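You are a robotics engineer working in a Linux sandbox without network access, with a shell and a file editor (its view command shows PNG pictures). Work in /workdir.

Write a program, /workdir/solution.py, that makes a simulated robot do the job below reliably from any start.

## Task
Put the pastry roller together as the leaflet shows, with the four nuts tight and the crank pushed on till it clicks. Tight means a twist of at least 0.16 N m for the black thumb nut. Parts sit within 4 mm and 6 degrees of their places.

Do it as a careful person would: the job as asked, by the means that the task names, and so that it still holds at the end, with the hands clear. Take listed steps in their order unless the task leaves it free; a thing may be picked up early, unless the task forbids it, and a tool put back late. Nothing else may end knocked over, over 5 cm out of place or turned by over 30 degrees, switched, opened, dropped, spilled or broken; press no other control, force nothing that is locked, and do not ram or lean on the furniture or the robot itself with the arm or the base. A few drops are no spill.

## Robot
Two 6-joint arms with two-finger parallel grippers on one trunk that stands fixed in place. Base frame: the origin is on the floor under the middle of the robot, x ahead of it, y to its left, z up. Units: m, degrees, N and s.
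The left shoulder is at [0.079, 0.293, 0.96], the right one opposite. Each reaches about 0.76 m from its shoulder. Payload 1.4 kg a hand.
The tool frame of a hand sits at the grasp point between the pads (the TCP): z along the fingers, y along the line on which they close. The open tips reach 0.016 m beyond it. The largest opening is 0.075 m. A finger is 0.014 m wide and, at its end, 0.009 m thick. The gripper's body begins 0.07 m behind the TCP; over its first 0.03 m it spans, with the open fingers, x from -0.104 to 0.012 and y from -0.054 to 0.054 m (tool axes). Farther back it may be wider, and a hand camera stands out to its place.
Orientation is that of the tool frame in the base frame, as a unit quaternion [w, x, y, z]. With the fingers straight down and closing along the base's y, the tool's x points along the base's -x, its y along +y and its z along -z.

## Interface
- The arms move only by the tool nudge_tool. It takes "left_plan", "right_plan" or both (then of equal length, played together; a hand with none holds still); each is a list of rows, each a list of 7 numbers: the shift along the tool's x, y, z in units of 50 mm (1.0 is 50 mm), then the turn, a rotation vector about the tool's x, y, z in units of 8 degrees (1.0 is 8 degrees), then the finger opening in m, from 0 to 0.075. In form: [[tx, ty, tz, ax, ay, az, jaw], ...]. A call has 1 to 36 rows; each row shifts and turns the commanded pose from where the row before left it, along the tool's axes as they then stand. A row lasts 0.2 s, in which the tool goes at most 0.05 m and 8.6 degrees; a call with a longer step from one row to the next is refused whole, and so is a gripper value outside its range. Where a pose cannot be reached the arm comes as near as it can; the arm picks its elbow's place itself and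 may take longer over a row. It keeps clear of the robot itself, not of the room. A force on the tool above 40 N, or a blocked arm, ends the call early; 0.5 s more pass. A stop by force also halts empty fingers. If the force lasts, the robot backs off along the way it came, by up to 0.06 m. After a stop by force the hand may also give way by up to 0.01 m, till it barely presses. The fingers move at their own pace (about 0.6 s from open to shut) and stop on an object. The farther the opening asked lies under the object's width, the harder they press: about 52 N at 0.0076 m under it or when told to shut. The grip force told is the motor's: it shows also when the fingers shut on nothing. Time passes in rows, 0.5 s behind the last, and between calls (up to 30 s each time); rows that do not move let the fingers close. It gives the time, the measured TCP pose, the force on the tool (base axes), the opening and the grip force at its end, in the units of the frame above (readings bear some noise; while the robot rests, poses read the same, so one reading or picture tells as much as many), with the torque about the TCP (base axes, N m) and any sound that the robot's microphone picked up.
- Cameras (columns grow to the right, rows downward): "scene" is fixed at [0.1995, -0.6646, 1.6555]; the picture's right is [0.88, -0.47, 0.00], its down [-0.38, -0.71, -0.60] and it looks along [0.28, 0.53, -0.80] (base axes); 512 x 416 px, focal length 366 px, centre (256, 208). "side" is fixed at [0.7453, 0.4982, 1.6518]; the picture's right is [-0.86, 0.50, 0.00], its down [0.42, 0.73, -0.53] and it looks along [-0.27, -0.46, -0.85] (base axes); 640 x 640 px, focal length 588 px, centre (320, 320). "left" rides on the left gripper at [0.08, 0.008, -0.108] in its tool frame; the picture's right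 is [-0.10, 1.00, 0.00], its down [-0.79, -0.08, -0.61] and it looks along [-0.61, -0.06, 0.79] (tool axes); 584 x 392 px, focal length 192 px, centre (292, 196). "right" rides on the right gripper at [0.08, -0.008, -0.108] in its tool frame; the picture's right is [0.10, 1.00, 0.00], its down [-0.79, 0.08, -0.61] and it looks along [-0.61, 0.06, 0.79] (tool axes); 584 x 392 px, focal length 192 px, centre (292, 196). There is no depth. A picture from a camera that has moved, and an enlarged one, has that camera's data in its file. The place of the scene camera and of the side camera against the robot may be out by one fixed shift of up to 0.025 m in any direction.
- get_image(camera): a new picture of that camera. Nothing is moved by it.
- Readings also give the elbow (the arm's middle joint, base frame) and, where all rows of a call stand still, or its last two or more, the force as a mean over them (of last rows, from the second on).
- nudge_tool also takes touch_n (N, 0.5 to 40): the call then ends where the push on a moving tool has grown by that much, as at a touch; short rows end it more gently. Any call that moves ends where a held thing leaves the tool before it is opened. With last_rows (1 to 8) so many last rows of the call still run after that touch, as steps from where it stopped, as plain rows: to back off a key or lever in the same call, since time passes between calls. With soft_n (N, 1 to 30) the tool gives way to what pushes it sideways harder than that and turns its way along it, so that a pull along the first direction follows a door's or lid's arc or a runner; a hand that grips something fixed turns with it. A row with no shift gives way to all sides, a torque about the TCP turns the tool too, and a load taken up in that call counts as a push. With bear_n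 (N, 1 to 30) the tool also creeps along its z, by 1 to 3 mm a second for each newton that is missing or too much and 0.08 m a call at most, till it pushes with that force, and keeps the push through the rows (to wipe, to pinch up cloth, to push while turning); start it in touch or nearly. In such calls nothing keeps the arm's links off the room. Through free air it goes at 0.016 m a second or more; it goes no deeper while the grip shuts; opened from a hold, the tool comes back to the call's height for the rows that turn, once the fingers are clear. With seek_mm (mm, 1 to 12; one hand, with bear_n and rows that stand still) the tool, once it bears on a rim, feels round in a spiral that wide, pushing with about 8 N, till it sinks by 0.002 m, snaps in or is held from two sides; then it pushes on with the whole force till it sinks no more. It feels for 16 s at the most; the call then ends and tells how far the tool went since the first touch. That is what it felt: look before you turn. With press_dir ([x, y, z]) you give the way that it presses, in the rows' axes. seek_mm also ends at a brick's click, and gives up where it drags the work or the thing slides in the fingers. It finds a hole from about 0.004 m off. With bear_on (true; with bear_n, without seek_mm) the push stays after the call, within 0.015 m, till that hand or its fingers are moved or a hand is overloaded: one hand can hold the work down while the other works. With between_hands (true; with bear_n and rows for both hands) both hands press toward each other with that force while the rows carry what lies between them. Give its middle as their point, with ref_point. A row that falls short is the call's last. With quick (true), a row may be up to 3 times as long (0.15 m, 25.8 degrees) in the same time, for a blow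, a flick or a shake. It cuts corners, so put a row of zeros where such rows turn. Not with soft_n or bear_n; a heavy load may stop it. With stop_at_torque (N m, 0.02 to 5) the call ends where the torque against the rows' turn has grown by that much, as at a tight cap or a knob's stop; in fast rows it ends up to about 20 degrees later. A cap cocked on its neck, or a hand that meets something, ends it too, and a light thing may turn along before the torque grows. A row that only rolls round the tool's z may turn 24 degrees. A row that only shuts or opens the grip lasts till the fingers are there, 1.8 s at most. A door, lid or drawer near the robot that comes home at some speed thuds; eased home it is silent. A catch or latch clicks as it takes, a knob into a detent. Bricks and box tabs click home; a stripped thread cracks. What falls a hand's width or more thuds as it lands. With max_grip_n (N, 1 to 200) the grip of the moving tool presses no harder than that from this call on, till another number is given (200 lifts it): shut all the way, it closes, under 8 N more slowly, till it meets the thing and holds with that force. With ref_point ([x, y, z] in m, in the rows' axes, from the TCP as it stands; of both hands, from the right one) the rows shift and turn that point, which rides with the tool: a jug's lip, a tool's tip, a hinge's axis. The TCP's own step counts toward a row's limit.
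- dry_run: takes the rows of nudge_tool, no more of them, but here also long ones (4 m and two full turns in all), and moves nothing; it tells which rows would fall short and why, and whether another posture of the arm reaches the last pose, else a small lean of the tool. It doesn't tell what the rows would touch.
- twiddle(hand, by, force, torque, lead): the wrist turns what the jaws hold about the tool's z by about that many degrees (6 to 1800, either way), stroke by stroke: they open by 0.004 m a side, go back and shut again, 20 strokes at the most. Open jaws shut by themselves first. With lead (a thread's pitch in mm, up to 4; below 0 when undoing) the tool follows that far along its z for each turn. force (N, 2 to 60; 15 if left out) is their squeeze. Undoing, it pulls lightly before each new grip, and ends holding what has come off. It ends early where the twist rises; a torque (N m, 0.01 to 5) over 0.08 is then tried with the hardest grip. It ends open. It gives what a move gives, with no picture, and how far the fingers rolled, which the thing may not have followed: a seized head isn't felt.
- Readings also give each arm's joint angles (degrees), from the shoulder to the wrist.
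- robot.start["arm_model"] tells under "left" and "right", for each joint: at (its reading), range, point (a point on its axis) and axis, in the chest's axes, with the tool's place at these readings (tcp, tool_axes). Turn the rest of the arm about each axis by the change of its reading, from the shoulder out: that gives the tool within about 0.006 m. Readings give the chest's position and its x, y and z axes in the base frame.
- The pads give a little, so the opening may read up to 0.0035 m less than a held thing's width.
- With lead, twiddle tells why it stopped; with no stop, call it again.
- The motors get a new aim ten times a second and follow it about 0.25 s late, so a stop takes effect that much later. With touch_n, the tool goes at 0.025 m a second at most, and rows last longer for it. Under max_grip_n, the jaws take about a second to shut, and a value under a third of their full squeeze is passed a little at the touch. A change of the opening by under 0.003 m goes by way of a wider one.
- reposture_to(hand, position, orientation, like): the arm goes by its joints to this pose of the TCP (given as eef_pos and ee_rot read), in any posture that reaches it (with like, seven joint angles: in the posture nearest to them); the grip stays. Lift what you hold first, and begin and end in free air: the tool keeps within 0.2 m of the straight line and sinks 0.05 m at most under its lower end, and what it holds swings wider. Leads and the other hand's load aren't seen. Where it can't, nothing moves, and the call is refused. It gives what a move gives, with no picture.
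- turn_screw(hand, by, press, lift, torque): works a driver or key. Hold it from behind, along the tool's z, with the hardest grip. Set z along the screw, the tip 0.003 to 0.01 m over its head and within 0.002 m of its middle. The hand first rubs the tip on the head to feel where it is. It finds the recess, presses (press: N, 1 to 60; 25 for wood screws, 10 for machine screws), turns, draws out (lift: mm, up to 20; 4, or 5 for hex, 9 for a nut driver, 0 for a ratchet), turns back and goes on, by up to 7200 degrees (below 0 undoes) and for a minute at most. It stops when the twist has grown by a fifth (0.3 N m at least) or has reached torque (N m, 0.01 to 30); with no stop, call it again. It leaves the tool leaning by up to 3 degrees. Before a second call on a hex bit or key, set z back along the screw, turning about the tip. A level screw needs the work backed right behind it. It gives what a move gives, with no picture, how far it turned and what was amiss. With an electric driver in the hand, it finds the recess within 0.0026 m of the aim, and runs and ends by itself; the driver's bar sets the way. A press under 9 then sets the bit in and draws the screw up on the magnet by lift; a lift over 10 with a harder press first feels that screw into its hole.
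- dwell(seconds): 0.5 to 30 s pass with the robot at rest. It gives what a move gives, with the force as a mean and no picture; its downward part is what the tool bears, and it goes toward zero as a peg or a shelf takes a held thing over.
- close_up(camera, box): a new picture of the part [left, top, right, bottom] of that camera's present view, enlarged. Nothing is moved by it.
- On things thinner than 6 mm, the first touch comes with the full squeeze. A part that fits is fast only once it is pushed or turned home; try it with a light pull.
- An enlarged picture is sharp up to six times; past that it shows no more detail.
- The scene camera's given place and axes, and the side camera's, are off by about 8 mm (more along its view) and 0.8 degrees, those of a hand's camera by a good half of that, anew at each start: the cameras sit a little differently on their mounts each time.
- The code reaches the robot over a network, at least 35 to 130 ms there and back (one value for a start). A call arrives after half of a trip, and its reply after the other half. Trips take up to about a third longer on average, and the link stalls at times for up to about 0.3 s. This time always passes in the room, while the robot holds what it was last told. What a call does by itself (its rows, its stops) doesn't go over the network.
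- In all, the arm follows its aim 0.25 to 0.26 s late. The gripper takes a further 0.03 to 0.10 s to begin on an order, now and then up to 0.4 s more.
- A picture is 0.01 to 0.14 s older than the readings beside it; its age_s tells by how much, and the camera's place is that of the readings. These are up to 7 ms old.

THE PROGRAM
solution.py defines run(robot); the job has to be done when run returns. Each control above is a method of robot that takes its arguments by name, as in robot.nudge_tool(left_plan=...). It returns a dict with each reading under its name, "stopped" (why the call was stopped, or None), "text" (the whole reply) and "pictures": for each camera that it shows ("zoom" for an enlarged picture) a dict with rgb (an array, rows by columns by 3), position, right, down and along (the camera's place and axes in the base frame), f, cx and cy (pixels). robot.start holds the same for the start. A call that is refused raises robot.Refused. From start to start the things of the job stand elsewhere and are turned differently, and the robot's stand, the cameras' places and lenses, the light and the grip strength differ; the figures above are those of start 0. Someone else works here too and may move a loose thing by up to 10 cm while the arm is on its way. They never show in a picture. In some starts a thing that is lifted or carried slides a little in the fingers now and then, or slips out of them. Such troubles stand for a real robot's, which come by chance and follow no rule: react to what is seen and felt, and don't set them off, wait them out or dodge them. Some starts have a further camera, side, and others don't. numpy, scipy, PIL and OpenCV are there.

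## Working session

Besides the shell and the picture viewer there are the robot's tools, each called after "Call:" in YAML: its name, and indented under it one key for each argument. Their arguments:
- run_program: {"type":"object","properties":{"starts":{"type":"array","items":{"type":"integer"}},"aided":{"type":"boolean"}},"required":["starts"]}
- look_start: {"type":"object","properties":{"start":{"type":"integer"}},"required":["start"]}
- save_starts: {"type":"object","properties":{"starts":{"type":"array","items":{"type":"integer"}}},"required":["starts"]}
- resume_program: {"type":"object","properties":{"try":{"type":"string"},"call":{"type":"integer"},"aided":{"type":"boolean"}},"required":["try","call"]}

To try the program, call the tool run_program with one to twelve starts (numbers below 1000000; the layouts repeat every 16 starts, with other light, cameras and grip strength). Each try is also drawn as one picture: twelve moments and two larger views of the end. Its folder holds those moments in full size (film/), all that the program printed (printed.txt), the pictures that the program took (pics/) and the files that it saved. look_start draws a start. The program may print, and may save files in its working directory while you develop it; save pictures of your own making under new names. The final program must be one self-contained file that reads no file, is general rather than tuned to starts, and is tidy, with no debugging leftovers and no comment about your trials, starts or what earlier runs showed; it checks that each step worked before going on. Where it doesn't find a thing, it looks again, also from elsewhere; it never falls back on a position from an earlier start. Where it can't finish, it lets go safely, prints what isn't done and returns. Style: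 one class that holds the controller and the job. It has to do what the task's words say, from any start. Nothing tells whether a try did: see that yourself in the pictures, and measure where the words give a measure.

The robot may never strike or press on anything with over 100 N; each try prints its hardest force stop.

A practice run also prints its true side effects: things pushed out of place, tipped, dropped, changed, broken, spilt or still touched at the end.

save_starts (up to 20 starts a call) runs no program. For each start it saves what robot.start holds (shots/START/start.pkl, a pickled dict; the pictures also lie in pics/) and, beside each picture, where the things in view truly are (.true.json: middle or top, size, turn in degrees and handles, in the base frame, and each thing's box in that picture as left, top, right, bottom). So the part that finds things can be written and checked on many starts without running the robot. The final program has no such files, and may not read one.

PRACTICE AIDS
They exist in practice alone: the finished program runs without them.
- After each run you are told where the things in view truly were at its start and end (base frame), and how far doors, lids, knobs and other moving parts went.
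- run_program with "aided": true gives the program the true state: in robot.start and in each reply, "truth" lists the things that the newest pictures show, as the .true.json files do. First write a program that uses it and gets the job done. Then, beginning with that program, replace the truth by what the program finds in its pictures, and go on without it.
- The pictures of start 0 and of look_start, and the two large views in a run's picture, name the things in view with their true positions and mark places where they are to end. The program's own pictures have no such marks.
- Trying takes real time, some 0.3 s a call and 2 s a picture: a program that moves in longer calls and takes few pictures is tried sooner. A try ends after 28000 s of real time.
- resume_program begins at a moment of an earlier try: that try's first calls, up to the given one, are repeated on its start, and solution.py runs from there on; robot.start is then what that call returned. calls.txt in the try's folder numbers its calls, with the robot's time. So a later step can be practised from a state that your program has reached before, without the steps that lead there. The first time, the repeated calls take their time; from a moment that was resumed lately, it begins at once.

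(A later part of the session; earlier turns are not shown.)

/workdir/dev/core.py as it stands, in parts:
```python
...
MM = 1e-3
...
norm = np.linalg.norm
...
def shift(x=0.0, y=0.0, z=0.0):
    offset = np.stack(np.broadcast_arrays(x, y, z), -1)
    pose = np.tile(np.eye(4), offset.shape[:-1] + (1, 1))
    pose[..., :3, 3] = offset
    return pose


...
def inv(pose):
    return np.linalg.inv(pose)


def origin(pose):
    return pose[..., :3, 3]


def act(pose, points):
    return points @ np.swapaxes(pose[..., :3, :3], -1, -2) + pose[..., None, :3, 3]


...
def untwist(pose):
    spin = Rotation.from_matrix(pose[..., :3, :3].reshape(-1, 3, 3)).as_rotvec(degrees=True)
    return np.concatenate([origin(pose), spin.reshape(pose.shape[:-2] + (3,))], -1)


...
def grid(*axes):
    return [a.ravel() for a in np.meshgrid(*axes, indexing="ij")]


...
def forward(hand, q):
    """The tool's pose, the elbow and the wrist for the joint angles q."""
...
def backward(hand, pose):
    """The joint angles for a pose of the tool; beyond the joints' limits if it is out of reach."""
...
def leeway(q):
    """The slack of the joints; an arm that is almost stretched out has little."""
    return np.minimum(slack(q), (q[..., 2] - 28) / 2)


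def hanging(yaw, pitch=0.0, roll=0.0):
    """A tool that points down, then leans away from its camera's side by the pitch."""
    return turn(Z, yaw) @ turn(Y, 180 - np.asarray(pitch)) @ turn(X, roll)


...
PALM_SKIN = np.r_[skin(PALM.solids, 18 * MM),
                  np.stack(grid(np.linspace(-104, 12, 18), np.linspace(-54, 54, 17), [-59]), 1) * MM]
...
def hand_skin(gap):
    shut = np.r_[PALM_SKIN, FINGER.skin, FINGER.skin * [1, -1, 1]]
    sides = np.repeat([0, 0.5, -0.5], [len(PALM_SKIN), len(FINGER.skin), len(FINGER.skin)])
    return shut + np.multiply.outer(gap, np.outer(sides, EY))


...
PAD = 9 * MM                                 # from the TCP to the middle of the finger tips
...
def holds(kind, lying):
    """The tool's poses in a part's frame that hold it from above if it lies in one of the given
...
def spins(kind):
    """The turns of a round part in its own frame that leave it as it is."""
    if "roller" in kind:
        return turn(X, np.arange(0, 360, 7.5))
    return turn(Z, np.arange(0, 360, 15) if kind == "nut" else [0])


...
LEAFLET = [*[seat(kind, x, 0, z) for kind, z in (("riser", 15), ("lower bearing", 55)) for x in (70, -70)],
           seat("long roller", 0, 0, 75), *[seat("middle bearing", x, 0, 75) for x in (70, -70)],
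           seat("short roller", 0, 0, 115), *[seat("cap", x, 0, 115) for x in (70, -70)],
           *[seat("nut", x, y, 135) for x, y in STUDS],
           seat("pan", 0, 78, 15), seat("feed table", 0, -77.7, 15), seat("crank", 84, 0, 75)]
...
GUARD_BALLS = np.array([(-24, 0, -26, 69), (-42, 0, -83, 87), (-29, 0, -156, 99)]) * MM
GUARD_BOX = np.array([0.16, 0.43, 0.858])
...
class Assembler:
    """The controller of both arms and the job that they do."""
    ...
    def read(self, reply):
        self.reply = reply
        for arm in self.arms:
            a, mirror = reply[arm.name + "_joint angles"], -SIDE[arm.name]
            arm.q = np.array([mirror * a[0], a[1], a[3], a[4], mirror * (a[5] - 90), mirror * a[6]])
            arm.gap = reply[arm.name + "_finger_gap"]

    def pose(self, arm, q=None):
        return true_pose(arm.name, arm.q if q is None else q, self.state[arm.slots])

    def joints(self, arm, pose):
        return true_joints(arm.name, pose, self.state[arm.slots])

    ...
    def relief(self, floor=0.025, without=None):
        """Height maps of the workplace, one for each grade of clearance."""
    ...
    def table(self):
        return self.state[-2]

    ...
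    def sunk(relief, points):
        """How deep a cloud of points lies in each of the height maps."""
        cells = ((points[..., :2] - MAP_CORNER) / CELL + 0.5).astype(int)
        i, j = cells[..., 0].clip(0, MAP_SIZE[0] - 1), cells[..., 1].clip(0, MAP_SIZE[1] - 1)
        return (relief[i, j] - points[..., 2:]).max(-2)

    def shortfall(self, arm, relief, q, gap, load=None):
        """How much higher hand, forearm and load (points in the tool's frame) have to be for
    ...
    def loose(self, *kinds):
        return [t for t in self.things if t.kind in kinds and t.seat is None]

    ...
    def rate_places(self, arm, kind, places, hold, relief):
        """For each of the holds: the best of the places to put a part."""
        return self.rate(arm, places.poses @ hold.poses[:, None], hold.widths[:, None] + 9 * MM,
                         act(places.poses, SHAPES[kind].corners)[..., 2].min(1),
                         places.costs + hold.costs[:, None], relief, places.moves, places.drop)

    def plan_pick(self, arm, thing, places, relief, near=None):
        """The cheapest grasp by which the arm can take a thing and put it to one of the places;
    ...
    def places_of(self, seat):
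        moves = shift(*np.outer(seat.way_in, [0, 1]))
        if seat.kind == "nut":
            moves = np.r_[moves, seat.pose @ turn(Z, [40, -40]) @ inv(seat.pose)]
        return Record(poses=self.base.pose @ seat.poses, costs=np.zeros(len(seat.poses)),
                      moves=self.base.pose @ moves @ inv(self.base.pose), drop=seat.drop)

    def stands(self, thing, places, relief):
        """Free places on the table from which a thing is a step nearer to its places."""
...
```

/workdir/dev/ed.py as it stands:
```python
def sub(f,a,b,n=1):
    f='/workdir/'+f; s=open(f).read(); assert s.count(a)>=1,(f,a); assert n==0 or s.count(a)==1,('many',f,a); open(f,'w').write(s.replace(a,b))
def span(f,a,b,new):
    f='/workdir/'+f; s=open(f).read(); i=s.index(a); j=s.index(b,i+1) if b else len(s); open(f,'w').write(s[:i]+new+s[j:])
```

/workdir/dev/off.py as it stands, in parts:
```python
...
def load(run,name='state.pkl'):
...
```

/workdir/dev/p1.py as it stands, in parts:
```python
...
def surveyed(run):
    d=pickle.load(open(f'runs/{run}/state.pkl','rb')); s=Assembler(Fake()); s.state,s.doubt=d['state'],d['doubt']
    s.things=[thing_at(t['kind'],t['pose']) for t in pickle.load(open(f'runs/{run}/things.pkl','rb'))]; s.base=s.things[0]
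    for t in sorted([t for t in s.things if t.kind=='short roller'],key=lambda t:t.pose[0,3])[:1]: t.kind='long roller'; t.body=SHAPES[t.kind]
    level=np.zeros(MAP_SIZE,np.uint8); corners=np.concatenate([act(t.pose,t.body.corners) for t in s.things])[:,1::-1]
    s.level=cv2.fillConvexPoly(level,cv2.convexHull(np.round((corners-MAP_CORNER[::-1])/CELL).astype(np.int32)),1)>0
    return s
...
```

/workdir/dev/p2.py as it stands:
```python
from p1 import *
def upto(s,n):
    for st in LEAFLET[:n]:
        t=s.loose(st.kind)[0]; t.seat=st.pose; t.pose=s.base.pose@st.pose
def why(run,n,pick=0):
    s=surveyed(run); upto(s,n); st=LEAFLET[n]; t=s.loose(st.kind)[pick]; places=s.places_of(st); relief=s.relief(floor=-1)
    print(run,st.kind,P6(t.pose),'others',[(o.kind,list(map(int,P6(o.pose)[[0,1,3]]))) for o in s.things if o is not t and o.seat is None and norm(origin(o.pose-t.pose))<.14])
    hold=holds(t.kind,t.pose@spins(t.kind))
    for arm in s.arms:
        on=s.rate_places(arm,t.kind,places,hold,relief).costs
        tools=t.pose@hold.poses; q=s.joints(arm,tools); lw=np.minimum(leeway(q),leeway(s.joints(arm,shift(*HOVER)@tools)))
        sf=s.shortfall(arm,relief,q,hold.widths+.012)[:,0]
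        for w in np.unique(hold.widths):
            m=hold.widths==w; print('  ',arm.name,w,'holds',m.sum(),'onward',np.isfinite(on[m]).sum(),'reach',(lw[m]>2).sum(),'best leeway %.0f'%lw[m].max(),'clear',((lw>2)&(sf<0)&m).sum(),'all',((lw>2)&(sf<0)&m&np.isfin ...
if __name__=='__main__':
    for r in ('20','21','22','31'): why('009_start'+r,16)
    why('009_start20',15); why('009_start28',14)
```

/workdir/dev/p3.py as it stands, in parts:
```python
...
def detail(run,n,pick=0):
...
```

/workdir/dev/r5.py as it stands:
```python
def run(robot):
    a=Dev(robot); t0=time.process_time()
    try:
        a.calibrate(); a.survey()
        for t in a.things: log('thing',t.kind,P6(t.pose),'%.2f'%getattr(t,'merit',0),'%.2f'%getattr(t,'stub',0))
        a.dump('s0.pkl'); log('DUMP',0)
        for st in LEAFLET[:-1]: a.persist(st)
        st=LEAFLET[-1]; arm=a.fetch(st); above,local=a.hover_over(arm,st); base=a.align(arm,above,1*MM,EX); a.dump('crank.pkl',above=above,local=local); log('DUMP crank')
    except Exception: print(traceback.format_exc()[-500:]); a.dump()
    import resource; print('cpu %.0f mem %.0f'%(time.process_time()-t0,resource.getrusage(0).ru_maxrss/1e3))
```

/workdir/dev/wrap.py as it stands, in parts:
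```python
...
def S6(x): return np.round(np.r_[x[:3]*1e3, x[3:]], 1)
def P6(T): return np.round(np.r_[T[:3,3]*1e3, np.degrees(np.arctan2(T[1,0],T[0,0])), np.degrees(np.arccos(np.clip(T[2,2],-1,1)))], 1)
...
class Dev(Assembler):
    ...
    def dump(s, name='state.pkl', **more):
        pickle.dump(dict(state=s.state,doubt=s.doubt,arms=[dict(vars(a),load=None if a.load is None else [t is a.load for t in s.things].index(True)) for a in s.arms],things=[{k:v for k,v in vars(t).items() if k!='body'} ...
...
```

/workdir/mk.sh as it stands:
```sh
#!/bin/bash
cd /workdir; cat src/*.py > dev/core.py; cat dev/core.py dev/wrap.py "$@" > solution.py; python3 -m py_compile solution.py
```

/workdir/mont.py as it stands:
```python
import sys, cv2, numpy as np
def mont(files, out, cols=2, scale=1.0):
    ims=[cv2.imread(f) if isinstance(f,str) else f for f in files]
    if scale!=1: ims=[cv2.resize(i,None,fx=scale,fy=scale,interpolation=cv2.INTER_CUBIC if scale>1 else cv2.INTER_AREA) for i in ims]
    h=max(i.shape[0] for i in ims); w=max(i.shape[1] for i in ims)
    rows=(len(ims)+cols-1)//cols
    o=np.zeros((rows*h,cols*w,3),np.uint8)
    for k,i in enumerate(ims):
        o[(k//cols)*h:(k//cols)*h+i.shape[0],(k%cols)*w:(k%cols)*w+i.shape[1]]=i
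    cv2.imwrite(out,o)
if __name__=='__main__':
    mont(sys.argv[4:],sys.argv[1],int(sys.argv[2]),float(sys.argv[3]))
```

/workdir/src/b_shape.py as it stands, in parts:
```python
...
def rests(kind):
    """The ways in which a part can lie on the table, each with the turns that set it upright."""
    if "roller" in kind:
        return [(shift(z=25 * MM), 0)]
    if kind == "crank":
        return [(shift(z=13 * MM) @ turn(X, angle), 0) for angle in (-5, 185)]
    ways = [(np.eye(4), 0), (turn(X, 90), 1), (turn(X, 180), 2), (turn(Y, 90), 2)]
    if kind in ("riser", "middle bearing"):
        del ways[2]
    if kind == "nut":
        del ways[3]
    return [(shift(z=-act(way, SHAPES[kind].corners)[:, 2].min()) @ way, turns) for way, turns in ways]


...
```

```bash
cd /workdir && export OMP_NUM_THREADS=1 && cat > dev/p4.py <<'E'
from p2 import *
s=surveyed('009_start31'); upto(s,16); st=LEAFLET[16]; t=s.loose('crank')[0]; places=s.places_of(st); relief=s.relief(floor=-1)
hold=holds('crank',t.pose@spins('crank'))
print(len(hold.poses), P6(t.pose), t.pose[:3,:3])
for arm in s.arms:
  tools=(places.poses[:,None]@hold.poses).reshape(-1,4,4); w=np.tile(hold.widths,len(places.poses)); ok=tools[:,2,2]<-.5
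  idx=np.flatnonzero(ok); tools,w=tools[ok],w[ok]
  q=s.joints(arm,tools); lw=np.minimum(leeway(q),leeway(s.joints(arm,places.moves[1]@tools))); m=np.flatnonzero(lw>2); sf=s.shortfall(arm,relief,q[m],w[m]+.009)[:,0]
  print(arm.name,len(m),(sf<0).sum())
  for k in np.argsort(sf)[:6]: print(arm.name,'seat w',w[m[k]],P6(tools[m[k]]),'spin',7.5*(idx[m[k]]//len(hold.poses)),'lw %.0f sf %.1f'%(lw[m[k]],sf[k]*1e3))
  print(s.rate_places(arm,'crank',places,hold,relief).costs.min())
print([(o.kind,list(map(int,P6(o.pose)[[0,1,3]]))) for o in s.things if o.seat is None])
E
python3 dev/p4.py
```

```text
150 [ 499.  -555.9  753.3  -90.5    1.3] [[-0.01  1.    0.02]
 [-1.   -0.01  0.01]
 [ 0.01 -0.02  1.  ]]
left 404 27
left seat w 0.022 [ 265.9 -254.7  860.2  -10.1  134.5] spin 45.0 lw 4 sf -48.0
left seat w 0.022 [ 265.7 -256.9  858.1  -10.1  134.5] spin 45.0 lw 4 sf -45.9
left seat w 0.022 [ 266.3 -248.9  863.5  -10.7  127.1] spin 52.5 lw 6 sf -41.8
left seat w 0.022 [ 266.1 -251.3  861.7  -10.7  127.1] spin 52.5 lw 6 sf -40.0
left seat w 0.022 [ 265.4 -260.1  856.3   -9.3  141.9] spin 37.5 lw 3 sf -38.2
left seat w 0.022 [ 265.  -264.9  851.6   -8.5  149.2] spin 30.0 lw 2 sf -37.8
5.82007364430458
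right 1278 0
right seat w 0.022 [ 260.  -268.9  845.8 -175.7  148.6] spin 22.5 lw 20 sf 2.2
right seat w 0.022 [ 259.8 -272.3  840.1 -178.6  153.2] spin 15.0 lw 16 sf 2.7
right seat w 0.022 [ 259.9 -270.1  843.1 -175.7  148.6] spin 22.5 lw 20 sf 4.9
right seat w 0.022 [ 259.7 -273.1  837.2 -178.6  153.2] spin 15.0 lw 16 sf 5.6
right seat w 0.022 [ 261.2 -268.9  846.2 -178.9  153.2] spin 22.5 lw 26 sf 5.7
right seat w 0.022 [ 261.1 -270.   843.4 -178.9  153.2] spin 22.5 lw 25 sf 8.5
inf
[('base', [394, -237, 175]), ('crank', [499, -555, -90])]
```

```bash
cd /workdir && export OMP_NUM_THREADS=1 && cat > dev/p4.py <<'E'
from p2 import *
src=open('dev/p3.py').read().split("detail('009_start31'")[0]; exec(src)
s,t,places,relief,hold=detail('009_start31',16)
for arm in s.arms:
  on=s.rate_places(arm,'crank',places,hold,relief).costs
  for k in np.flatnonzero(np.isfinite(on)): print(arm.name,hold.widths[k],S6(untwist(hold.poses[k])),on[k])
E
python3 dev/p4.py
```

```text
009_start31 crank [ 499.  -555.9  753.3  -90.5    1.3] others []
   left 0.02 holds 60 onward 0 reach 0 best leeway -11 clear 0 all 0
   left 0.022 holds 60 onward 7 reach 0 best leeway -11 clear 0 all 0
   left 0.0256 holds 30 onward 0 reach 0 best leeway -11 clear 0 all 0
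   right 0.02 holds 60 onward 0 reach 12 best leeway 40 clear 10 all 0
   right 0.022 holds 60 onward 0 reach 14 best leeway 15 clear 2 all 0
   right 0.0256 holds 30 onward 0 reach 14 best leeway 28 clear 3 all 0
  stands 0 [inf inf inf]
   left to stand 0 inf inf
   right to stand 0 inf inf
   w 0.02 [ 495.7 -565.7  766.7  179.7  158.7] lw 21 sf -53.9 tip 8.034144268820654 table 0.7421673136189773
   w 0.02 [ 495.7 -565.8  763.7  179.7  158.7] lw 21 sf -50.9 tip 5.034975240083006 table 0.7421673136189773
   w 0.0256 [ 499.2 -558.1  764.2  -90.3  171.8] lw 3 sf -50.7 tip 5.7876473517904925 table 0.7421673136189773
   w 0.02 [ 494.7 -565.7  766.3  179.8  151.2] lw 27 sf -42.1 tip 7.59209288185525 table 0.7421673136189773
   w 0.02 [ 494.6 -565.8  763.3  179.8  151.2] lw 27 sf -39.1 tip 4.592923853117714 table 0.7421673136189773
   w 0.0256 [ 499.2 -557.   764.   -90.2  164.4] lw 5 sf -35.5 tip 5.0795533365773915 table 0.7421673136189773
left 0.022 [ 42.8  50.   10.9   0.  172.5   0. ] 7.7409973617422185
left 0.022 [ 44.  50.  11.   0. 180.   0.] 6.156685081852325
left 0.022 [  45.2   50.    10.9   -0.  -172.5   -0. ] 5.839627474685575
left 0.022 [ 41.7  50.    7.7   0.  165.    0. ] 12.209872307230674
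left 0.022 [ 42.8  50.    7.9   0.  172.5   0. ] 7.715195504599199
left 0.022 [ 44.  50.   8.   0. 180.   0.] 6.139709999676048
left 0.022 [  45.2   50.     7.9   -0.  -172.5   -0. ] 5.82007364430458
```

```bash
cd /workdir && export OMP_NUM_THREADS=1 && python3 - <<'E'
import sys; sys.path[:0]=['dev']
from ed import *
sub('src/b_shape.py','for angle in (-5, 185)]','for angle in (-2, 182)]')
E
./mk.sh dev/r5.py; python3 dev/p1.py 16 009_start{17,18,20,23,30,31}
cat > dev/p4.py <<'E'
from p2 import *
s=surveyed('009_start25'); t=min(s.loose('nut'),key=lambda t:t.pose[0,3]); st=LEAFLET[10]; places=s.places_of(st); relief=s.relief(floor=-1)
for arm in s.arms:
    p=s.plan_pick(arm,t,places,relief); print(arm.name,p.cost, P6(p.tool) if np.isfinite(p.cost) else '')
print(P6(t.pose))
E
python3 dev/p4.py
```

```text
start17 1s base [439.3 -50.8 -90.3] cran: R7/s0/t9/w22 t11
start18 0s base [ 425.4 -125.   -76.2] cran: R11/s8/t6/w22 t0
start20 1s base [ 410.4 -116.8  -92. ] cran: R12/s8/t11/w22 t11
start23 1s base [ 333.3 -150.5  -83.9] cran: R2/s0/t2/w22 t0
start30 1s base [ 358.9 -206.6  -87.6] cran: R5/s0/t7/w22 t11
start31 2s base [ 394.5 -237.7  175.3] cran: NOPLAN[[499, -555, -90]]
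left inf 
right inf 
[ 197.1 -201.2  740.    -1.5    0.4]
```

```bash
cd /workdir && export OMP_NUM_THREADS=1 && cat > dev/p4.py <<'E'
from p2 import *
s=surveyed('009_start25'); t=min(s.loose('nut'),key=lambda t:t.pose[0,3]); st=LEAFLET[10]; places=s.places_of(st); relief=s.relief(floor=-1)
yaw,pitch,roll=grid(np.arange(-180,180,7.5),np.arange(-45,46,7.5),np.arange(-32,33,8))
tools=shift(*origin(t.pose))@shift(z=.014)@hanging(yaw,pitch,roll)@shift(z=-PAD)
for arm in s.arms:
    q=s.joints(arm,tools); m=np.flatnonzero(leeway(q)>2); 
    read=forward(arm.name,q[m])[0]; beyond=np.abs(act(read,GUARD_BALLS[:,:3]))-GUARD_BOX; g=(norm(beyond.clip(0),axis=-1)-GUARD_BALLS[:,3])
    hand=act(tools[m],hand_skin(.04)); sk=s.sunk(relief,hand)[:,0]; rims=s.table()+.014-hand[:,:len(PALM_SKIN),2].min(1)
    worst=np.maximum(np.maximum(-g.min(1),sk),rims)
    for k in np.argsort(worst)[:8]: print(arm.name,yaw[m[k]],pitch[m[k]],roll[m[k]],'guard',g[k]*1e3,'sunk %.1f rims %.1f'%(sk[k]*1e3,rims[k]*1e3),'read-true',origin(read[k]-tools[m[k]])*1e3)
s=surveyed('009_start31'); upto(s,16); st=LEAFLET[16]; t=s.loose('crank')[0]; places=s.places_of(st); relief=s.relief(floor=-1)
S=s.stands(t,places,relief); print(np.isfinite(S.costs).sum(), s.level.sum())
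E
python3 dev/p4.py; grep -l -i guard dev/*.py
```

```text
left 7.5 -22.5 8 guard [-0.77 19.85 30.16] sunk -0.1 rims -12.0 read-true [-3.86 -0.43  4.54]
left 15.0 -22.5 8 guard [-2.08 16.48 25.27] sunk -1.4 rims -12.0 read-true [-3.57 -1.14  4.38]
left 22.5 -22.5 0 guard [-2.42 16.76 28.26] sunk -0.7 rims -19.6 read-true [-3.74 -0.82  4.48]
left 30.0 -30.0 8 guard [-4.19 13.12 22.63] sunk 2.9 rims 3.6 read-true [-2.97 -2.5   4.75]
left -45.0 0.0 32 guard [-4.14 14.08 27.54] sunk 5.0 rims -25.6 read-true [-3.52  0.43  3.62]
left 0.0 -15.0 8 guard [-2.86 13.21 19.89] sunk 5.5 rims -27.4 read-true [-3.89  0.29  3.7 ]
left 37.5 -30.0 0 guard [-4.51 13.75 27.07] sunk 6.1 rims -3.4 read-true [-3.02 -2.41  4.92]
left 30.0 -22.5 8 guard [-6.35  6.39 11.76] sunk -2.3 rims -12.0 read-true [-3.02 -2.3   3.9 ]
right -15.0 -22.5 -8 guard [-1.53 15.15 21.12] sunk 0.6 rims -12.0 read-true [-2.02  5.03  0.52]
right -22.5 -22.5 0 guard [-1.97 15.34 24.14] sunk 1.2 rims -19.6 read-true [-2.22  5.14 -0.06]
right 7.5 -22.5 -8 guard [-0.27 21.58 31.82] sunk 2.0 rims -12.0 read-true [-4.53  5.03 -0.63]
right 0.0 -22.5 -8 guard [-0.09 20.67 29.69] sunk 2.0 rims -12.0 read-true [-3.68  5.12 -0.25]
right -22.5 -22.5 -8 guard [-3.12 10.63 14.86] sunk 0.6 rims -12.0 read-true [-1.24  4.87  0.92]
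right 7.5 -22.5 8 guard [-3.18 17.49 26.26] sunk -0.1 rims -12.0 read-true [-6.64  4.52 -2.4 ]
right -30.0 -22.5 0 guard [-3.51 11.21 19.18] sunk 1.2 rims -19.6 read-true [-1.41  4.99  0.32]
right -37.5 -15.0 16 guard [-4.56 12.01 24.93] sunk 4.5 rims -18.4 read-true [-2.94  5.12 -1.49]
0 87208
dev/core.py
dev/p4.py
```

```bash
cd /workdir && export OMP_NUM_THREADS=1 && cat > dev/g7.py <<'E'
def run(robot):
    a=Assembler(robot); first=True
    for arm in a.arms[1:]:
      start=forward(arm.name,arm.q)[0]
      for y,z,yaw,pitch,roll in [(-.2,.762,0,-22.5,-8),(-.2,.762,0,-22.5,0),(-.2,.762,-22,-22.5,0),(-.2,.762,0,-30,0),(-.2,.762,0,-10,0),(-.2,.762,0,0,0),(-.2,.762,-45,-15,16),(-.2,.762,90,0,0),(-.07,.78,90,0,0),(-.07,.8,80,15,0),(-.07,.8,80,-15,0),(-.07,.76,0,-22,0),(-.4,.76,0,-22,0)]:
        lo,hi=.15,.30
        for it in range(7):
            x=(lo+hi)/2; goal=shift(x,y,z)@hanging(yaw,pitch,roll); mid=shift(.3,y,z)@hanging(yaw,pitch,roll)
            rows=[np.r_[untwist(inv(p)@g)/np.repeat([.05,8],3),.04].tolist() for p,g in ((start,mid),(mid,goal))]
            r=robot.dry_run(**{arm.name+'_plan':rows}); t=r['text']; bad='short' in t and 'no row' not in t.lower()
            if first and it<3: print(x,t[:400])
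            if bad: lo=x; why=t
            else: hi=x
        first=False
        xs=np.arange(.15,.3,.0005); read=shift(xs,y,z)@hanging(yaw,pitch,roll); beyond=np.abs(act(read,GUARD_BALLS[:,:3]))-GUARD_BOX; g=(norm(beyond.clip(0),axis=-1)-GUARD_BALLS[:,3])
        k=(g.min(1)>0).argmax(); print(y,z,yaw,pitch,roll,'real %.1f model %.1f ball %d'%(hi*1e3,xs[k]*1e3,g[k].argmin()))
E
./mk.sh dev/g7.py
```

```text
(no output)
```

Call:
run_program:
  starts: [25]

```text
start 25: the program ran to its end; ended at 4 s after 91 calls; force stops 0; side effects: none; picture: runs/030_start25/film.png
truly, at the start (base frame, m): pastry roller base middle [0.363, -0.249, 0.812], turned 93.0 degrees; riser block middle [0.309, 0.235, 0.764], turned 89.0 degrees; riser block middle [0.361, 0.025, 0.764], turned 134.0 degrees; lower bearing middle [0.34, 0.085, 0.754], turned -90.0 degrees; lower bearing middle [0.286, 0.15, 0.754], turned 117.0 degrees; middle bearing middle [0.362, -0.075, 0.76], turned -137.0 degrees; middle bearing middle [0.229, 0.321, 0.76], turned 156.0 degrees; bearing cap middle [0.472, 0.087, 0.754], turned -25.0 degrees; bearing cap middle [0.554, -0.115, 0.75], turned 179.0 degrees; long drive roller middle [0.236, -0.517, 0.767], turned 180.0 degrees; short top roller middle [0.311, -0.508, 0.767], turned 180.0 degrees; feed table middle [0.44, -0.422, 0.791], turned -11.0 degrees; flour pan middle [0.544, -0.307, 0.753], turned 78.0 degrees; black thumb nut middle [0.274, 0.005, 0.753], turned -102.0 degrees; black thumb nut middle [0.196, -0.198, 0.749], turned -149.0 degrees; black thumb nut middle [0.461, 0.21, 0.753], turned -135.0 degrees
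truly, at the end (base frame, m): pastry roller base middle [0.363, -0.249, 0.812], turned 93.0 degrees; riser block middle [0.309, 0.235, 0.764], turned 89.0 degrees; riser block middle [0.361, 0.025, 0.764], turned 134.0 degrees; lower bearing middle [0.34, 0.085, 0.754], turned -90.0 degrees; lower bearing middle [0.286, 0.15, 0.754], turned 117.0 degrees; middle bearing middle [0.362, -0.075, 0.76], turned -137.0 degrees; middle bearing middle [0.229, 0.321, 0.76], turned 156.0 degrees; bearing cap middle [0.472, 0.087, 0.754], turned -25.0 degrees; bearing cap middle [0.554, -0.115, 0.75], turned 179.0 degrees; long drive roller middle [0.236, -0.517, 0.767], turned 180.0 degrees; short top roller middle [0.311, -0.508, 0.767], turned 180.0 degrees; feed table middle [0.44, -0.422, 0.791], turned -11.0 degrees; flour pan middle [0.544, -0.307, 0.753], turned 78.0 degrees; black thumb nut middle [0.274, 0.005, 0.753], turned -102.0 degrees; black thumb nut middle [0.196, -0.198, 0.749], turned -149.0 degrees; black thumb nut middle [0.461, 0.21, 0.753], turned -135.0 degrees
0.22499999999999998 every row is in reach
0.1875 every row is in reach
0.16875 every row is in reach
-0.2 0.762 0 -22.5 -8 real 158.2 model 197.0 ball 0
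-0.2 0.762 0 -22.5 0 real 158.2 model 197.0 ball 0
-0.2 0.762 -22 -22.5 0 real 180.5 model 199.5 ball 0
-0.2 0.762 0 -30 0 real 153.5 model 195.5 ball 0
-0.2 0.762 0 -10 0 real 165.2 model 201.0 ball 0
-0.2 0.762 0 0 0 real 189.8 model 210.0 ball 2
-0.2 0.762 -45 -15 16 real 195.7 model 203.0 ball 0
-0.2 0.762 90 0 0 real 227.3 model 247.0 ball 1
-0.07 0.78 90 0 0 real 227.3 model 247.0 ball 1
-0.07 0.8 80 15 0 real 229.7 model 237.5 ball 1
-0.07 0.8 80 -15 0 real 223.8 model 235.5 ball 1
-0.07 0.76 0 -22 0 real 157.0 model 197.5 ball 0
-0.4 0.76 0 -22 0 real 158.2 model 197.5 ball 0
```

```bash
cd /workdir && export OMP_NUM_THREADS=1 && cat > dev/g7.py <<'E'
def run(robot):
    a=Assembler(robot); rng=np.random.default_rng(1); out=[]; whys=set()
    import re
    while len(out)<170:
        arm=a.arms[rng.integers(2)]; start=forward(arm.name,arm.q)[0]
        y,z,yaw,pitch,roll=rng.uniform([-.45,.755,-110,-35,-25],[.45,.9,110,35,25])
        if rng.random()<.5: z=rng.uniform(.755,.79)
        gap=rng.choice([.01,.04,.07])
        R=hanging(yaw,pitch,roll); xs=np.linspace(.13,.31,10)
        if leeway(backward(arm.name,shift(xs,y,z)@R)).min()<3: continue
        lo,hi=.13,.30; why=''
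        for it in range(7):
            x=(lo+hi)/2; goal=shift(x,y,z)@R; mid=shift(.31,y,z)@R; up=shift(.33,y,.95)@R
            rows=[np.r_[untwist(inv(p)@g)/np.repeat([.05,8],3),gap].tolist() for p,g in ((start,up),(up,mid),(mid,goal))]
            r=robot.dry_run(**{arm.name+'_plan':rows}); t=r['text']
            if 'every row is in reach' not in t: lo=x; why=t
            else: hi=x
        out.append((arm.name,y,z,yaw,pitch,roll,gap,hi,why))
    pickle.dump(out,open('guard.pkl','wb'))
E
./mk.sh dev/g7.py
```

```text
(no output)
```

Call:
run_program:
  starts: [25]

```text
start 25: the program ran to its end; ended at 50 s after 1190 calls; force stops 0; side effects: none; picture: runs/031_start25/film.png
truly, at the start (base frame, m): pastry roller base middle [0.363, -0.249, 0.812], turned 93.0 degrees; riser block middle [0.309, 0.235, 0.764], turned 89.0 degrees; riser block middle [0.361, 0.025, 0.764], turned 134.0 degrees; lower bearing middle [0.34, 0.085, 0.754], turned -90.0 degrees; lower bearing middle [0.286, 0.15, 0.754], turned 117.0 degrees; middle bearing middle [0.362, -0.075, 0.76], turned -137.0 degrees; middle bearing middle [0.229, 0.321, 0.76], turned 156.0 degrees; bearing cap middle [0.472, 0.087, 0.754], turned -25.0 degrees; bearing cap middle [0.554, -0.115, 0.75], turned 179.0 degrees; long drive roller middle [0.236, -0.517, 0.767], turned 180.0 degrees; short top roller middle [0.311, -0.508, 0.767], turned 180.0 degrees; feed table middle [0.44, -0.422, 0.791], turned -11.0 degrees; flour pan middle [0.544, -0.307, 0.753], turned 78.0 degrees; black thumb nut middle [0.274, 0.005, 0.753], turned -102.0 degrees; black thumb nut middle [0.196, -0.198, 0.749], turned -149.0 degrees; black thumb nut middle [0.461, 0.21, 0.753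], turned -135.0 degrees
truly, at the end (base frame, m): pastry roller base middle [0.363, -0.249, 0.812], turned 93.0 degrees; riser block middle [0.309, 0.235, 0.764], turned 89.0 degrees; riser block middle [0.361, 0.025, 0.764], turned 134.0 degrees; lower bearing middle [0.34, 0.085, 0.754], turned -90.0 degrees; lower bearing middle [0.286, 0.15, 0.754], turned 117.0 degrees; middle bearing middle [0.362, -0.075, 0.76], turned -137.0 degrees; middle bearing middle [0.229, 0.321, 0.76], turned 156.0 degrees; bearing cap middle [0.472, 0.087, 0.754], turned -25.0 degrees; bearing cap middle [0.554, -0.115, 0.75], turned 179.0 degrees; long drive roller middle [0.236, -0.517, 0.767], turned 180.0 degrees; short top roller middle [0.311, -0.508, 0.767], turned 180.0 degrees; feed table middle [0.44, -0.422, 0.791], turned -11.0 degrees; flour pan middle [0.544, -0.307, 0.753], turned 78.0 degrees; black thumb nut middle [0.274, 0.005, 0.753], turned -102.0 degrees; black thumb nut middle [0.196, -0.198, 0.749], turned -149.0 degrees; black thumb nut middle [0.461, 0.21, 0.753], turned -135.0 degrees
```

```bash
cd /workdir && export OMP_NUM_THREADS=1 && cat > dev/g8.py <<'E'
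from off import *
import re,collections
D=pickle.load(open('runs/031_start25/guard.pkl','rb'))
for k,v in collections.Counter(re.sub(r'[-\d.]+','#',d[-1]) for d in D).most_common(8): print(v,k[:400])
xs=np.arange(.1,.32,.0005); res=[]
for n,y,z,yaw,pitch,roll,gap,hi,why in D:
    read=shift(xs,y,z)@hanging(yaw,pitch,roll); beyond=np.abs(act(read,GUARD_BALLS[:,:3]))-GUARD_BOX; g=(norm(beyond.clip(0),axis=-1)-GUARD_BALLS[:,3])
    k=(g.min(1)>0).argmax(); res.append((y*1e3,z*1e3,yaw,pitch,roll,gap*1e3,hi*1e3,(xs[k]-hi)*1e3,g[k].argmin()))
res=np.array(res); res=res[res[:,6]>133]; print(len(res)); print(np.percentile(res[:,7],[0,5,25,50,75,95,100]))
print(res[np.argsort(res[:,7])][::5].round(0))
E
python3 dev/g8.py
```

```text
59 left hand would fall short: row # (row #: the arm would meet the robot's body; short by # m and # degrees; no clear posture reaches the last pose from here; it does with the tool turned by [#, #, #] degrees about the base axes)
49 right hand would fall short: row # (row #: the arm would meet the robot's body; short by # m and # degrees; no clear posture reaches the last pose from here; it does with the tool turned by [#, #, #] degrees about the base axes)
15 left hand would fall short: row # (row #: joint # at its end (# is at the shoulder); short by # m and # degrees; another posture of the arm reaches the last pose)
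11 right hand would fall short: row # (row #: joint # at its end (# is at the shoulder); short by # m and # degrees; another posture of the arm reaches the last pose)
9 right hand would fall short: row #, # (row #: joint # at its end (# is at the shoulder); short by # m and # degrees; another posture of the arm reaches the last pose)
7 
5 left hand would fall short: row #, # (row #: joint # at its end (# is at the shoulder); short by # m and # degrees; another posture of the arm reaches the last pose)
3 right hand would fall short: row #, # (row #: the arm would meet the robot's body; short by # m and # degrees; no clear posture reaches the last pose from here; it does with the tool turned by [#, #, #] degrees about the base axes)
163
[-126.   -103.45  -60.61    1.33   14.05   41.2    82.05]
[[-178.  890.  -45.   10.   22.   70.  300. -126.    0.]
 [ 438.  771.   27.  -31.  -22.   40.  300. -106.    0.]
 [-303.  756.  -16.  -34.  -12.   40.  300. -102.    0.]
 [ 215.  772.  -23.  -29.  -13.   40.  300.  -99.    0.]
 [  45.  836.   -0.   -5.    4.   10.  300.  -97.    0.]
 [ -38.  838.  -25.   -5.   -9.   40.  300.  -93.    0.]
 [ -18.  775.   65.   -6.  -15.   10.  300.  -88.    0.]
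 [  26.  822.  -96.   10.   18.   10.  300.  -76.    0.]
 [ -34.  780.  103.   -7.  -14.   70.  300.  -62.    1.]
 [ 108.  786.    3.   18.  -16.   10.  280.  -46.    2.]
 [  14.  772.   27.   19.    6.   70.  296.  -37.    2.]
 [ 375.  779.    8.   23.   18.   10.  300.  -29.    2.]
 [  83.  768.  -35.   13.    4.   10.  256.  -25.    2.]
 [ 147.  769.    1.   30.  -15.   40.  300.   -7.    2.]
 [ 110.  822.  -69.   23.    1.   40.  227.   -2.    0.]
 [ 216.  758.  -58.   -1.   13.   40.  211.    0.    0.]
 [-415.  866.  -57.  -12.    4.   10.  204.    1.    0.]
 [ 325.  887.   50.   25.  -12.   10.  178.    2.    0.]
 [-285.  789.   45.  -21.    3.   40.  204.    3.    0.]
 [  41.  771.   68.   29.  -22.   40.  214.    5.    1.]
 [-150.  762. -101.   -5.  -20.   10.  300.    7.    2.]
 [-244.  863.  101.  -19.    3.   10.  224.    9.    0.]
 [-278.  861.   60.   29.    8.   40.  207.   10.    0.]
 [ 138.  858.   30.    7.    3.   10.  194.   12.    0.]
 [ 408.  777.   53.  -17.   16.   10.  203.   13.    0.]
 [-354.  823.  -91.    4.   -9.   70.  230.   16.    1.]
 [ 165.  786.  -89.    3.    5.   70.  219.   20.    1.]
 [ 245.  855.    8.   -9.  -11.   40.  176.   23.    0.]
 [ 294.  759.  -37.  -11.  -19.   10.  210.   27.    2.]
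 [-384.  830. -104.  -24.  -24.   70.  260.   32.    1.]
 [-103.  772.   97.  -12.   14.   70.  250.   37.    2.]
 [-251.  768.   91.  -24.   13.   70.  242.   47.    2.]
 [  99.  775.  -84.  -33.  -23.   40.  247.   58.    2.]]
```

```bash
cd /workdir && export OMP_NUM_THREADS=1 && cat > dev/g8.py <<'E'
from off import *
from scipy.optimize import least_squares
D=[d for d in pickle.load(open('runs/031_start25/guard.pkl','rb')) if "robot's body" in d[-1] and 'joint' not in d[-1] and .133<d[-2]<.296]
D+=[('right',y,z,a,b,c,.04,x/1e3,'') for y,z,a,b,c,x in [(-.2,.762,0,-22.5,-8,158.2),(-.2,.762,0,-22.5,0,158.2),(-.2,.762,-22,-22.5,0,180.5),(-.2,.762,0,-30,0,153.5),(-.2,.762,0,-10,0,165.2),(-.2,.762,0,0,0,189.8),(-.2,.762,-45,-15,16,195.7),(-.2,.762,90,0,0,227.3),(-.07,.78,90,0,0,227.3),(-.07,.8,80,15,0,229.7),(-.07,.8,80,-15,0,223.8),(-.07,.76,0,-22,0,157),(-.4,.76,0,-22,0,158.2)]]
T=np.array([shift(d[7],d[1],d[2])@hanging(*d[3:6]) for d in D]); gap=np.array([d[6] for d in D]); print(len(T))
def dist(p,box):
    b=np.abs(p)-box; return norm(b.clip(0),axis=-1)+np.minimum(b.max(-1),0)
g=(dist(act(T,GUARD_BALLS[:,:3]),GUARD_BOX)-GUARD_BALLS[:,3]).min(1); print('old',np.percentile(g*1e3,[0,5,25,50,75,95,100]))
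# true hand skin against a box
for box in ([.14,.42,.86],[.14,.42,.88],[.14,.42,.84]):
  for nm,sl in (('all',slice(None)),):
    pts=hand_skin(gap); pts=pts[:,(pts[0,:,0]<.02)]; d=dist(act(T,pts),np.array(box)).min(1); print(box,np.percentile(d*1e3,[0,5,25,50,75,95,100]))
rng=np.random.default_rng(0)
for K,sym in ((3,0),(4,0),(3,1),(4,1),(5,1)):
  best=None
  def model(p):
    B=p[3:].reshape(K,4).copy()
    if not sym: B[:,1]=0
    B=np.r_[B,B*[1,-1,1,1]]*MM
    return (dist(act(T,B[:,:3]),p[:3]*MM)-B[:,3]).min(1)/MM
  for t in range(40):
    p0=np.r_[150,420,860,np.c_[rng.uniform(-90,30,K),rng.uniform(0,40,K),rng.uniform(-200,0,K),rng.uniform(30,70,K)].ravel()]
    r=least_squares(lambda p:np.r_[model(p),.01*(p-p0)],p0,loss='soft_l1',f_scale=2,max_nfev=60)
    if best is None or r.cost<best.cost: best=r
  print(K,sym,best.x[:3],best.x[3:].reshape(K,4).round(0).tolist(),np.percentile(model(best.x),[0,5,25,50,75,95,100]))
E
python3 dev/g8.py
```

```text
121
old [-54.66 -40.01 -20.96 -10.35  -0.88  27.82  55.35]
[0.14, 0.42, 0.86] [ -0.56  11.47  20.79  26.2   33.89  80.02 103.92]
[0.14, 0.42, 0.88] [-3.64  4.52 15.53 23.97 32.97 79.99 97.98]
[0.14, 0.42, 0.84] [ -0.56  11.92  24.    31.15  42.2   82.79 114.72]
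3 0 [184.04 431.21 883.53] [[-40.0, 14.0, -49.0, 48.0], [15.0, 23.0, -150.0, 20.0], [80.0, 13.0, -129.0, -4.0]] [-34.81 -18.62  -4.22   0.13   4.41  18.57  62.4 ]
4 0 [196.01 434.66 887.22] [[-31.0, 6.0, -19.0, 17.0], [-40.0, 2.0, -49.0, 37.0], [-83.0, 33.0, -149.0, 10.0], [43.0, 16.0, -152.0, 18.0]] [-28.31 -18.83  -4.44  -0.01   3.97  18.35  62.06]
3 1 [124.61 415.61 867.98] [[-74.0, 54.0, -70.0, 49.0], [83.0, -6.0, -159.0, 52.0], [-1.0, 53.0, -40.0, 51.0]] [-17.87  -8.88  -2.36  -0.06   3.23  14.2   69.98]
4 1 [131.85 420.32 869.78] [[2.0, 56.0, -32.0, 38.0], [-15.0, 38.0, -87.0, 52.0], [-116.0, 63.0, -66.0, 27.0], [87.0, -6.0, -147.0, 39.0]] [-18.02  -9.01  -1.51  -0.06   1.52  16.33  71.22]
5 1 [132.66 429.38 872.3 ] [[9.0, 62.0, -43.0, 30.0], [-94.0, 84.0, -58.0, 11.0], [-20.0, -31.0, -98.0, 54.0], [9.0, 62.0, 11.0, 14.0], [86.0, 5.0, -150.0, 39.0]] [-15.33  -6.78  -1.57  -0.08   1.46  12.23  70.11]
```

```bash
cd /workdir && export OMP_NUM_THREADS=1 && cat > dev/g9.py <<'E'
exec(open('dev/g8.py').read().split("g=(dist")[0])
nP=len(PALM_SKIN); sk=hand_skin(gap); loc=sk[0]
groups={'palm':(np.arange(len(loc))<nP)&(loc[:,2]>-.1005)&(loc[:,0]<.013),'tube':(np.arange(len(loc))<nP)&(loc[:,2]<-.1005)&(loc[:,0]<0),'cam':(np.arange(len(loc))<nP)&(loc[:,0]>.06),'fing':np.arange(len(loc))>=nP}
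W=act(T,sk)
def parts(p): d=dist(W,p[:3]*MM)/MM; return np.stack([d[:,m].min(1) for m in groups.values()],1)-p[3:]
best=None
for z in (840,860,880):
  for x in (120,140):
    r=least_squares(lambda p:parts(p).min(1),np.r_[x,420,z,25,25,0,25],loss='soft_l1',f_scale=2)
    if best is None or r.cost<best.cost: best=r
print(best.x); P=parts(best.x); print(np.percentile(P.min(1),[0,5,25,50,75,95,100]))
for k in np.argsort(P.min(1))[np.r_[0:12,-22:0]]: print(D[k][0][0],(np.array(D[k][1:8])*[1e3,1e3,1,1,1,1e3,1e3]).round(0),P[k].round(0))
E
python3 dev/g9.py
```

```text
121
[ 224.42  479.3   934.19  -58.24 -101.64  -78.05  -59.58]
[-25.4  -12.2   -4.22  -0.63   5.67  19.93  51.86]
r [-200.  762.    0.  -30.    0.   40.  154.] [  6. 101.  19. -25.]
r [-200.  762.    0.  -22.   -8.   40.  158.] [  0.  90.  13. -21.]
r [-70. 760.   0. -22.   0.  40. 157.] [  2.  88.  15. -20.]
r [-200.  762.    0.  -22.    0.   40.  158.] [  4.  90.  17. -19.]
r [-400.  760.    0.  -22.    0.   40.  158.] [  3.  89.  15. -19.]
l [279. 764.  10. -21.  25.  40. 171.] [ -7.  84.   0. -13.]
r [-410.  768.  -34.  -16.    9.   10.  161.] [ -4.  74.  15. -12.]
l [185. 836.  -3.  25. -23.  10. 184.] [-12. 110.   5.  -6.]
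r [-97. 789.  75.  -8.  24.  10. 243.] [-11.  52.  19.  26.]
r [-441.  788.   20.   27.    0.   70.  220.] [-10.  75.  49.   3.]
l [435. 784.  25. -10.  15.  40. 151.] [ -6.  82.  31. -10.]
l [-15. 786.  10.   7.   7.  10. 188.] [-10.  82.   6.   3.]
r [-222.  762.  -29.   21.   18.   40.  275.] [ 54. 121.   8.  69.]
l [ 45. 792.  42. -26.   1.  10. 200.] [  9. 111.  48.  16.]
l [294. 893.  71.  -3.  16.  40. 200.] [ 52. 172. 123.   9.]
r [ 22. 772.  -7.  16.   8.  10. 288.] [ 77. 127.  10.  96.]
r [-203.  854.  -44.   -9.   11.   40.  203.] [ 39. 151.  94.  10.]
r [-163.  864.  -31.   18.  -23.   10.  199.] [ 16. 142.  49.  10.]
l [138. 858.  30.   7.   3.  10. 194.] [ 37. 157.  82.  10.]
r [-423.  867.   49.  -14.   -1.   40.  204.] [ 39. 151. 117.  10.]
l [408. 777.  53. -17.  16.  10. 203.] [11. 89. 20. 12.]
l [440. 762.  15.  17.   1.  40. 295.] [ 75. 123.  12.  94.]
l [-30. 823. -69.  11.  18.  10. 214.] [ 14. 122.  42.  30.]
r [-138.  872.   51.   18.   -1.   10.  200.] [ 47. 166.  72.  15.]
l [ 87. 773.  84. -24. -24.  10. 204.] [ 15. 108.  66.  19.]
l [412. 893.  65.  12.  17.  40. 214.] [ 54. 179.  96.  18.]
l [308. 829.  32.  -3.  15.  10. 231.] [ 19. 111.  60.  37.]
l [322. 853. -41. -21.  -1.  10. 203.] [ 27. 132. 107.  20.]
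r [-415.  866.  -57.  -12.    4.   10.  204.] [ 44. 158. 113.  21.]
r [-382.  881.   81.   -3.    9.   10.  204.] [ 50. 170. 117.  22.]
l [172. 876. -31.  31.  16.  70. 224.] [ 41. 152.  37.  23.]
l [259. 807.   9.  -9.  18.  40. 207.] [ 24. 100.  41.  28.]
r [-253.  842.    7.   -4.    4.   70.  207.] [ 26. 139.  82.  29.]
l [319. 883.  12.  17.   9.  10. 256.] [ 52. 175.  82.  61.]
```

```bash
cd /workdir && export OMP_NUM_THREADS=1 && cat > dev/g9.py <<'E'
exec(open('dev/g8.py').read().split("g=(dist")[0])
def parts(p):
    B=p[3:].reshape(-1,4); B=np.r_[B,B*[1,-1,1,1]]*MM
    return (dist(act(T,B[:,:3]),p[:3]*MM)-B[:,3])/MM
p=np.r_[131.85,420.32,869.78,np.ravel([[2.0, 56.0, -32.0, 38.0], [-15.0, 38.0, -87.0, 52.0], [-116.0, 63.0, -66.0, 27.0], [87.0, -6.0, -147.0, 39.0]])]
P=parts(p); print(P.min(1)[-13:].round(0))
for k in np.argsort(P.min(1))[np.r_[0:8,-14:0]]: print(D[k][0][0],(np.array(D[k][1:8])*[1e3,1e3,1,1,1,1e3,1e3]).round(0),P[k].min().round(0),P[k].argmin()%4,D[k][-1][26:110])
E
python3 dev/g9.py
```

```text
121
[-4. -1. -1. -2. -1.  0.  1.  1.  1.  3. -0. -3. -2.]
r [-278.  861.   60.   29.    8.   40.  207.] -18.0 0 t: row 3 (row 3: the arm would meet the robot's body; short by 0.004 m and 0.0 degre
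r [-244.  863.  101.  -19.    3.   10.  224.] -12.0 2 t: row 3 (row 3: the arm would meet the robot's body; short by 0.004 m and 0.0 degre
l [415. 855.  90.  26.   7.  70. 218.] -11.0 0 : row 3 (row 3: the arm would meet the robot's body; short by 0.004 m and 0.0 degree
r [134. 793.  39.  34.  -8.  10. 272.] -11.0 3 t: row 3 (row 3: the arm would meet the robot's body; short by 0.004 m and 0.0 degre
l [279. 764.  10. -21.  25.  40. 171.] -9.0 0 : row 3 (row 3: the arm would meet the robot's body; short by 0.004 m and 0.0 degree
l [433. 861.  73.  28. -11.  40. 153.] -9.0 0 : row 3 (row 3: the arm would meet the robot's body; short by 0.004 m and 0.0 degree
r [ 19. 869.  42.  30.  -1.  10. 194.] -9.0 0 t: row 3 (row 3: the arm would meet the robot's body; short by 0.004 m and 0.0 degre
r [-345.  856.  -46.   20.    3.   70.  204.] -8.0 0 t: row 3 (row 3: the arm would meet the robot's body; short by 0.003 m and 0.0 degre
r [-148.  849.    4.   35.  -12.   70.  219.] 7.0 3 t: row 3 (row 3: the arm would meet the robot's body; short by 0.003 m and 0.0 degre
r [-222.  762.  -29.   21.   18.   40.  275.] 8.0 3 t: row 3 (row 3: the arm would meet the robot's body; short by 0.003 m and 0.0 degre
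r [-423.  867.   49.  -14.   -1.   40.  204.] 8.0 0 t: row 3 (row 3: the arm would meet the robot's body; short by 0.004 m and 0.0 degre
r [-203.  854.  -44.   -9.   11.   40.  203.] 10.0 0 t: row 3 (row 3: the arm would meet the robot's body; short by 0.003 m and 0.0 degre
l [245. 855.   8.  -9. -11.  40. 176.] 12.0 0 : row 3 (row 3: the arm would meet the robot's body; short by 0.004 m and 0.0 degree
r [-415.  866.  -57.  -12.    4.   10.  204.] 14.0 0 t: row 3 (row 3: the arm would meet the robot's body; short by 0.004 m and 0.0 degre
r [-382.  895.    9.   19.    1.   10.  159.] 15.0 0 t: row 3 (row 3: the arm would meet the robot's body; short by 0.005 m and 0.0 degre
l [362. 898.  99. -22.   5.  10. 153.] 17.0 0 : row 3 (row 3: the arm would meet the robot's body; short by 0.004 m and 0.0 degree
l [325. 887.  50.  25. -12.  10. 178.] 17.0 0 : row 3 (row 3: the arm would meet the robot's body; short by 0.004 m and 0.0 degree
l [172. 876. -31.  31.  16.  70. 224.] 27.0 0 : row 3 (row 3: the arm would meet the robot's body; short by 0.004 m and 0.0 degree
l [308. 829.  32.  -3.  15.  10. 231.] 27.0 0 : row 3 (row 3: the arm would meet the robot's body; short by 0.004 m and 0.0 degree
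l [259. 807.   9.  -9.  18.  40. 207.] 27.0 0 : row 3 (row 3: the arm would meet the robot's body; short by 0.004 m and 0.0 degree
r [-253.  842.    7.   -4.    4.   70.  207.] 30.0 0 t: row 3 (row 3: the arm would meet the robot's body; short by 0.004 m and 0.0 degre
l [319. 883.  12.  17.   9.  10. 256.] 71.0 0 : row 3 (row 3: the arm would meet the robot's body; short by 0.003 m and 0.0 degree
```

```bash
cd /workdir && export OMP_NUM_THREADS=1 && cat > dev/g9.py <<'E'
exec(open('dev/g8.py').read().split("g=(dist")[0])
W=act(T,hand_skin(gap))/MM
for boxes in ([(176,450,895)],[(172,450,880),(155,440,900)],[(180,450,885),(160,440,905)],[(184,450,880),(165,440,905)]):
  for r in (90,100):
    d=np.min([(np.abs(W)-b).max(-1).min(1) for b in boxes],0)
    d=np.minimum(d,np.maximum(np.hypot(W[...,0]-60,np.abs(W[...,1])-300)-r,W[...,2]-1030).min(1))
    print(boxes,r,np.percentile(d,[0,5,25,50,75,90,95,100]).round(0),d[-13:].round(0))
E
python3 dev/g9.py
```

```text
121
[(176, 450, 895)] 90 [-56. -44. -33. -20. -12.  -4.  -2.  10.] [-32. -30. -22. -37. -29. -39. -16.  -3.  -3.  -5.  -5. -31. -30.]
[(176, 450, 895)] 100 [-66. -54. -35. -22. -13.  -5.  -2.   6.] [-32. -30. -22. -37. -29. -39. -16.  -3.  -3.  -5.  -5. -31. -30.]
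[(172, 450, 880), (155, 440, 900)] 90 [-56. -48. -31. -16.  -8.  -1.   3.  11.] [-28. -26. -15. -33. -34. -44. -12.   1.   1.  -1.  -1. -27. -26.]
[(172, 450, 880), (155, 440, 900)] 100 [-66. -54. -35. -18.  -8.  -1.   1.  10.] [-29. -26. -15. -33. -34. -44. -12.   1.   1.  -1.  -1. -27. -26.]
[(180, 450, 885), (160, 440, 905)] 90 [-58. -49. -35. -23. -14.  -7.  -5.   6.] [-36. -34. -22. -41. -39. -49. -17.  -7.  -7.  -8.  -9. -35. -34.]
[(180, 450, 885), (160, 440, 905)] 100 [-66. -54. -39. -24. -15.  -8.  -5.   5.] [-36. -34. -22. -41. -39. -49. -17.  -7.  -7.  -8.  -9. -35. -34.]
[(184, 450, 880), (165, 440, 905)] 90 [-58. -49. -37. -25. -15. -11.  -7.   8.] [-40. -38. -26. -45. -39. -49. -22. -11. -11. -12. -13. -39. -38.]
[(184, 450, 880), (165, 440, 905)] 100 [-66. -54. -40. -25. -17. -11.  -9.   8.] [-40. -38. -26. -45. -39. -49. -22. -11. -11. -12. -13. -39. -38.]
```

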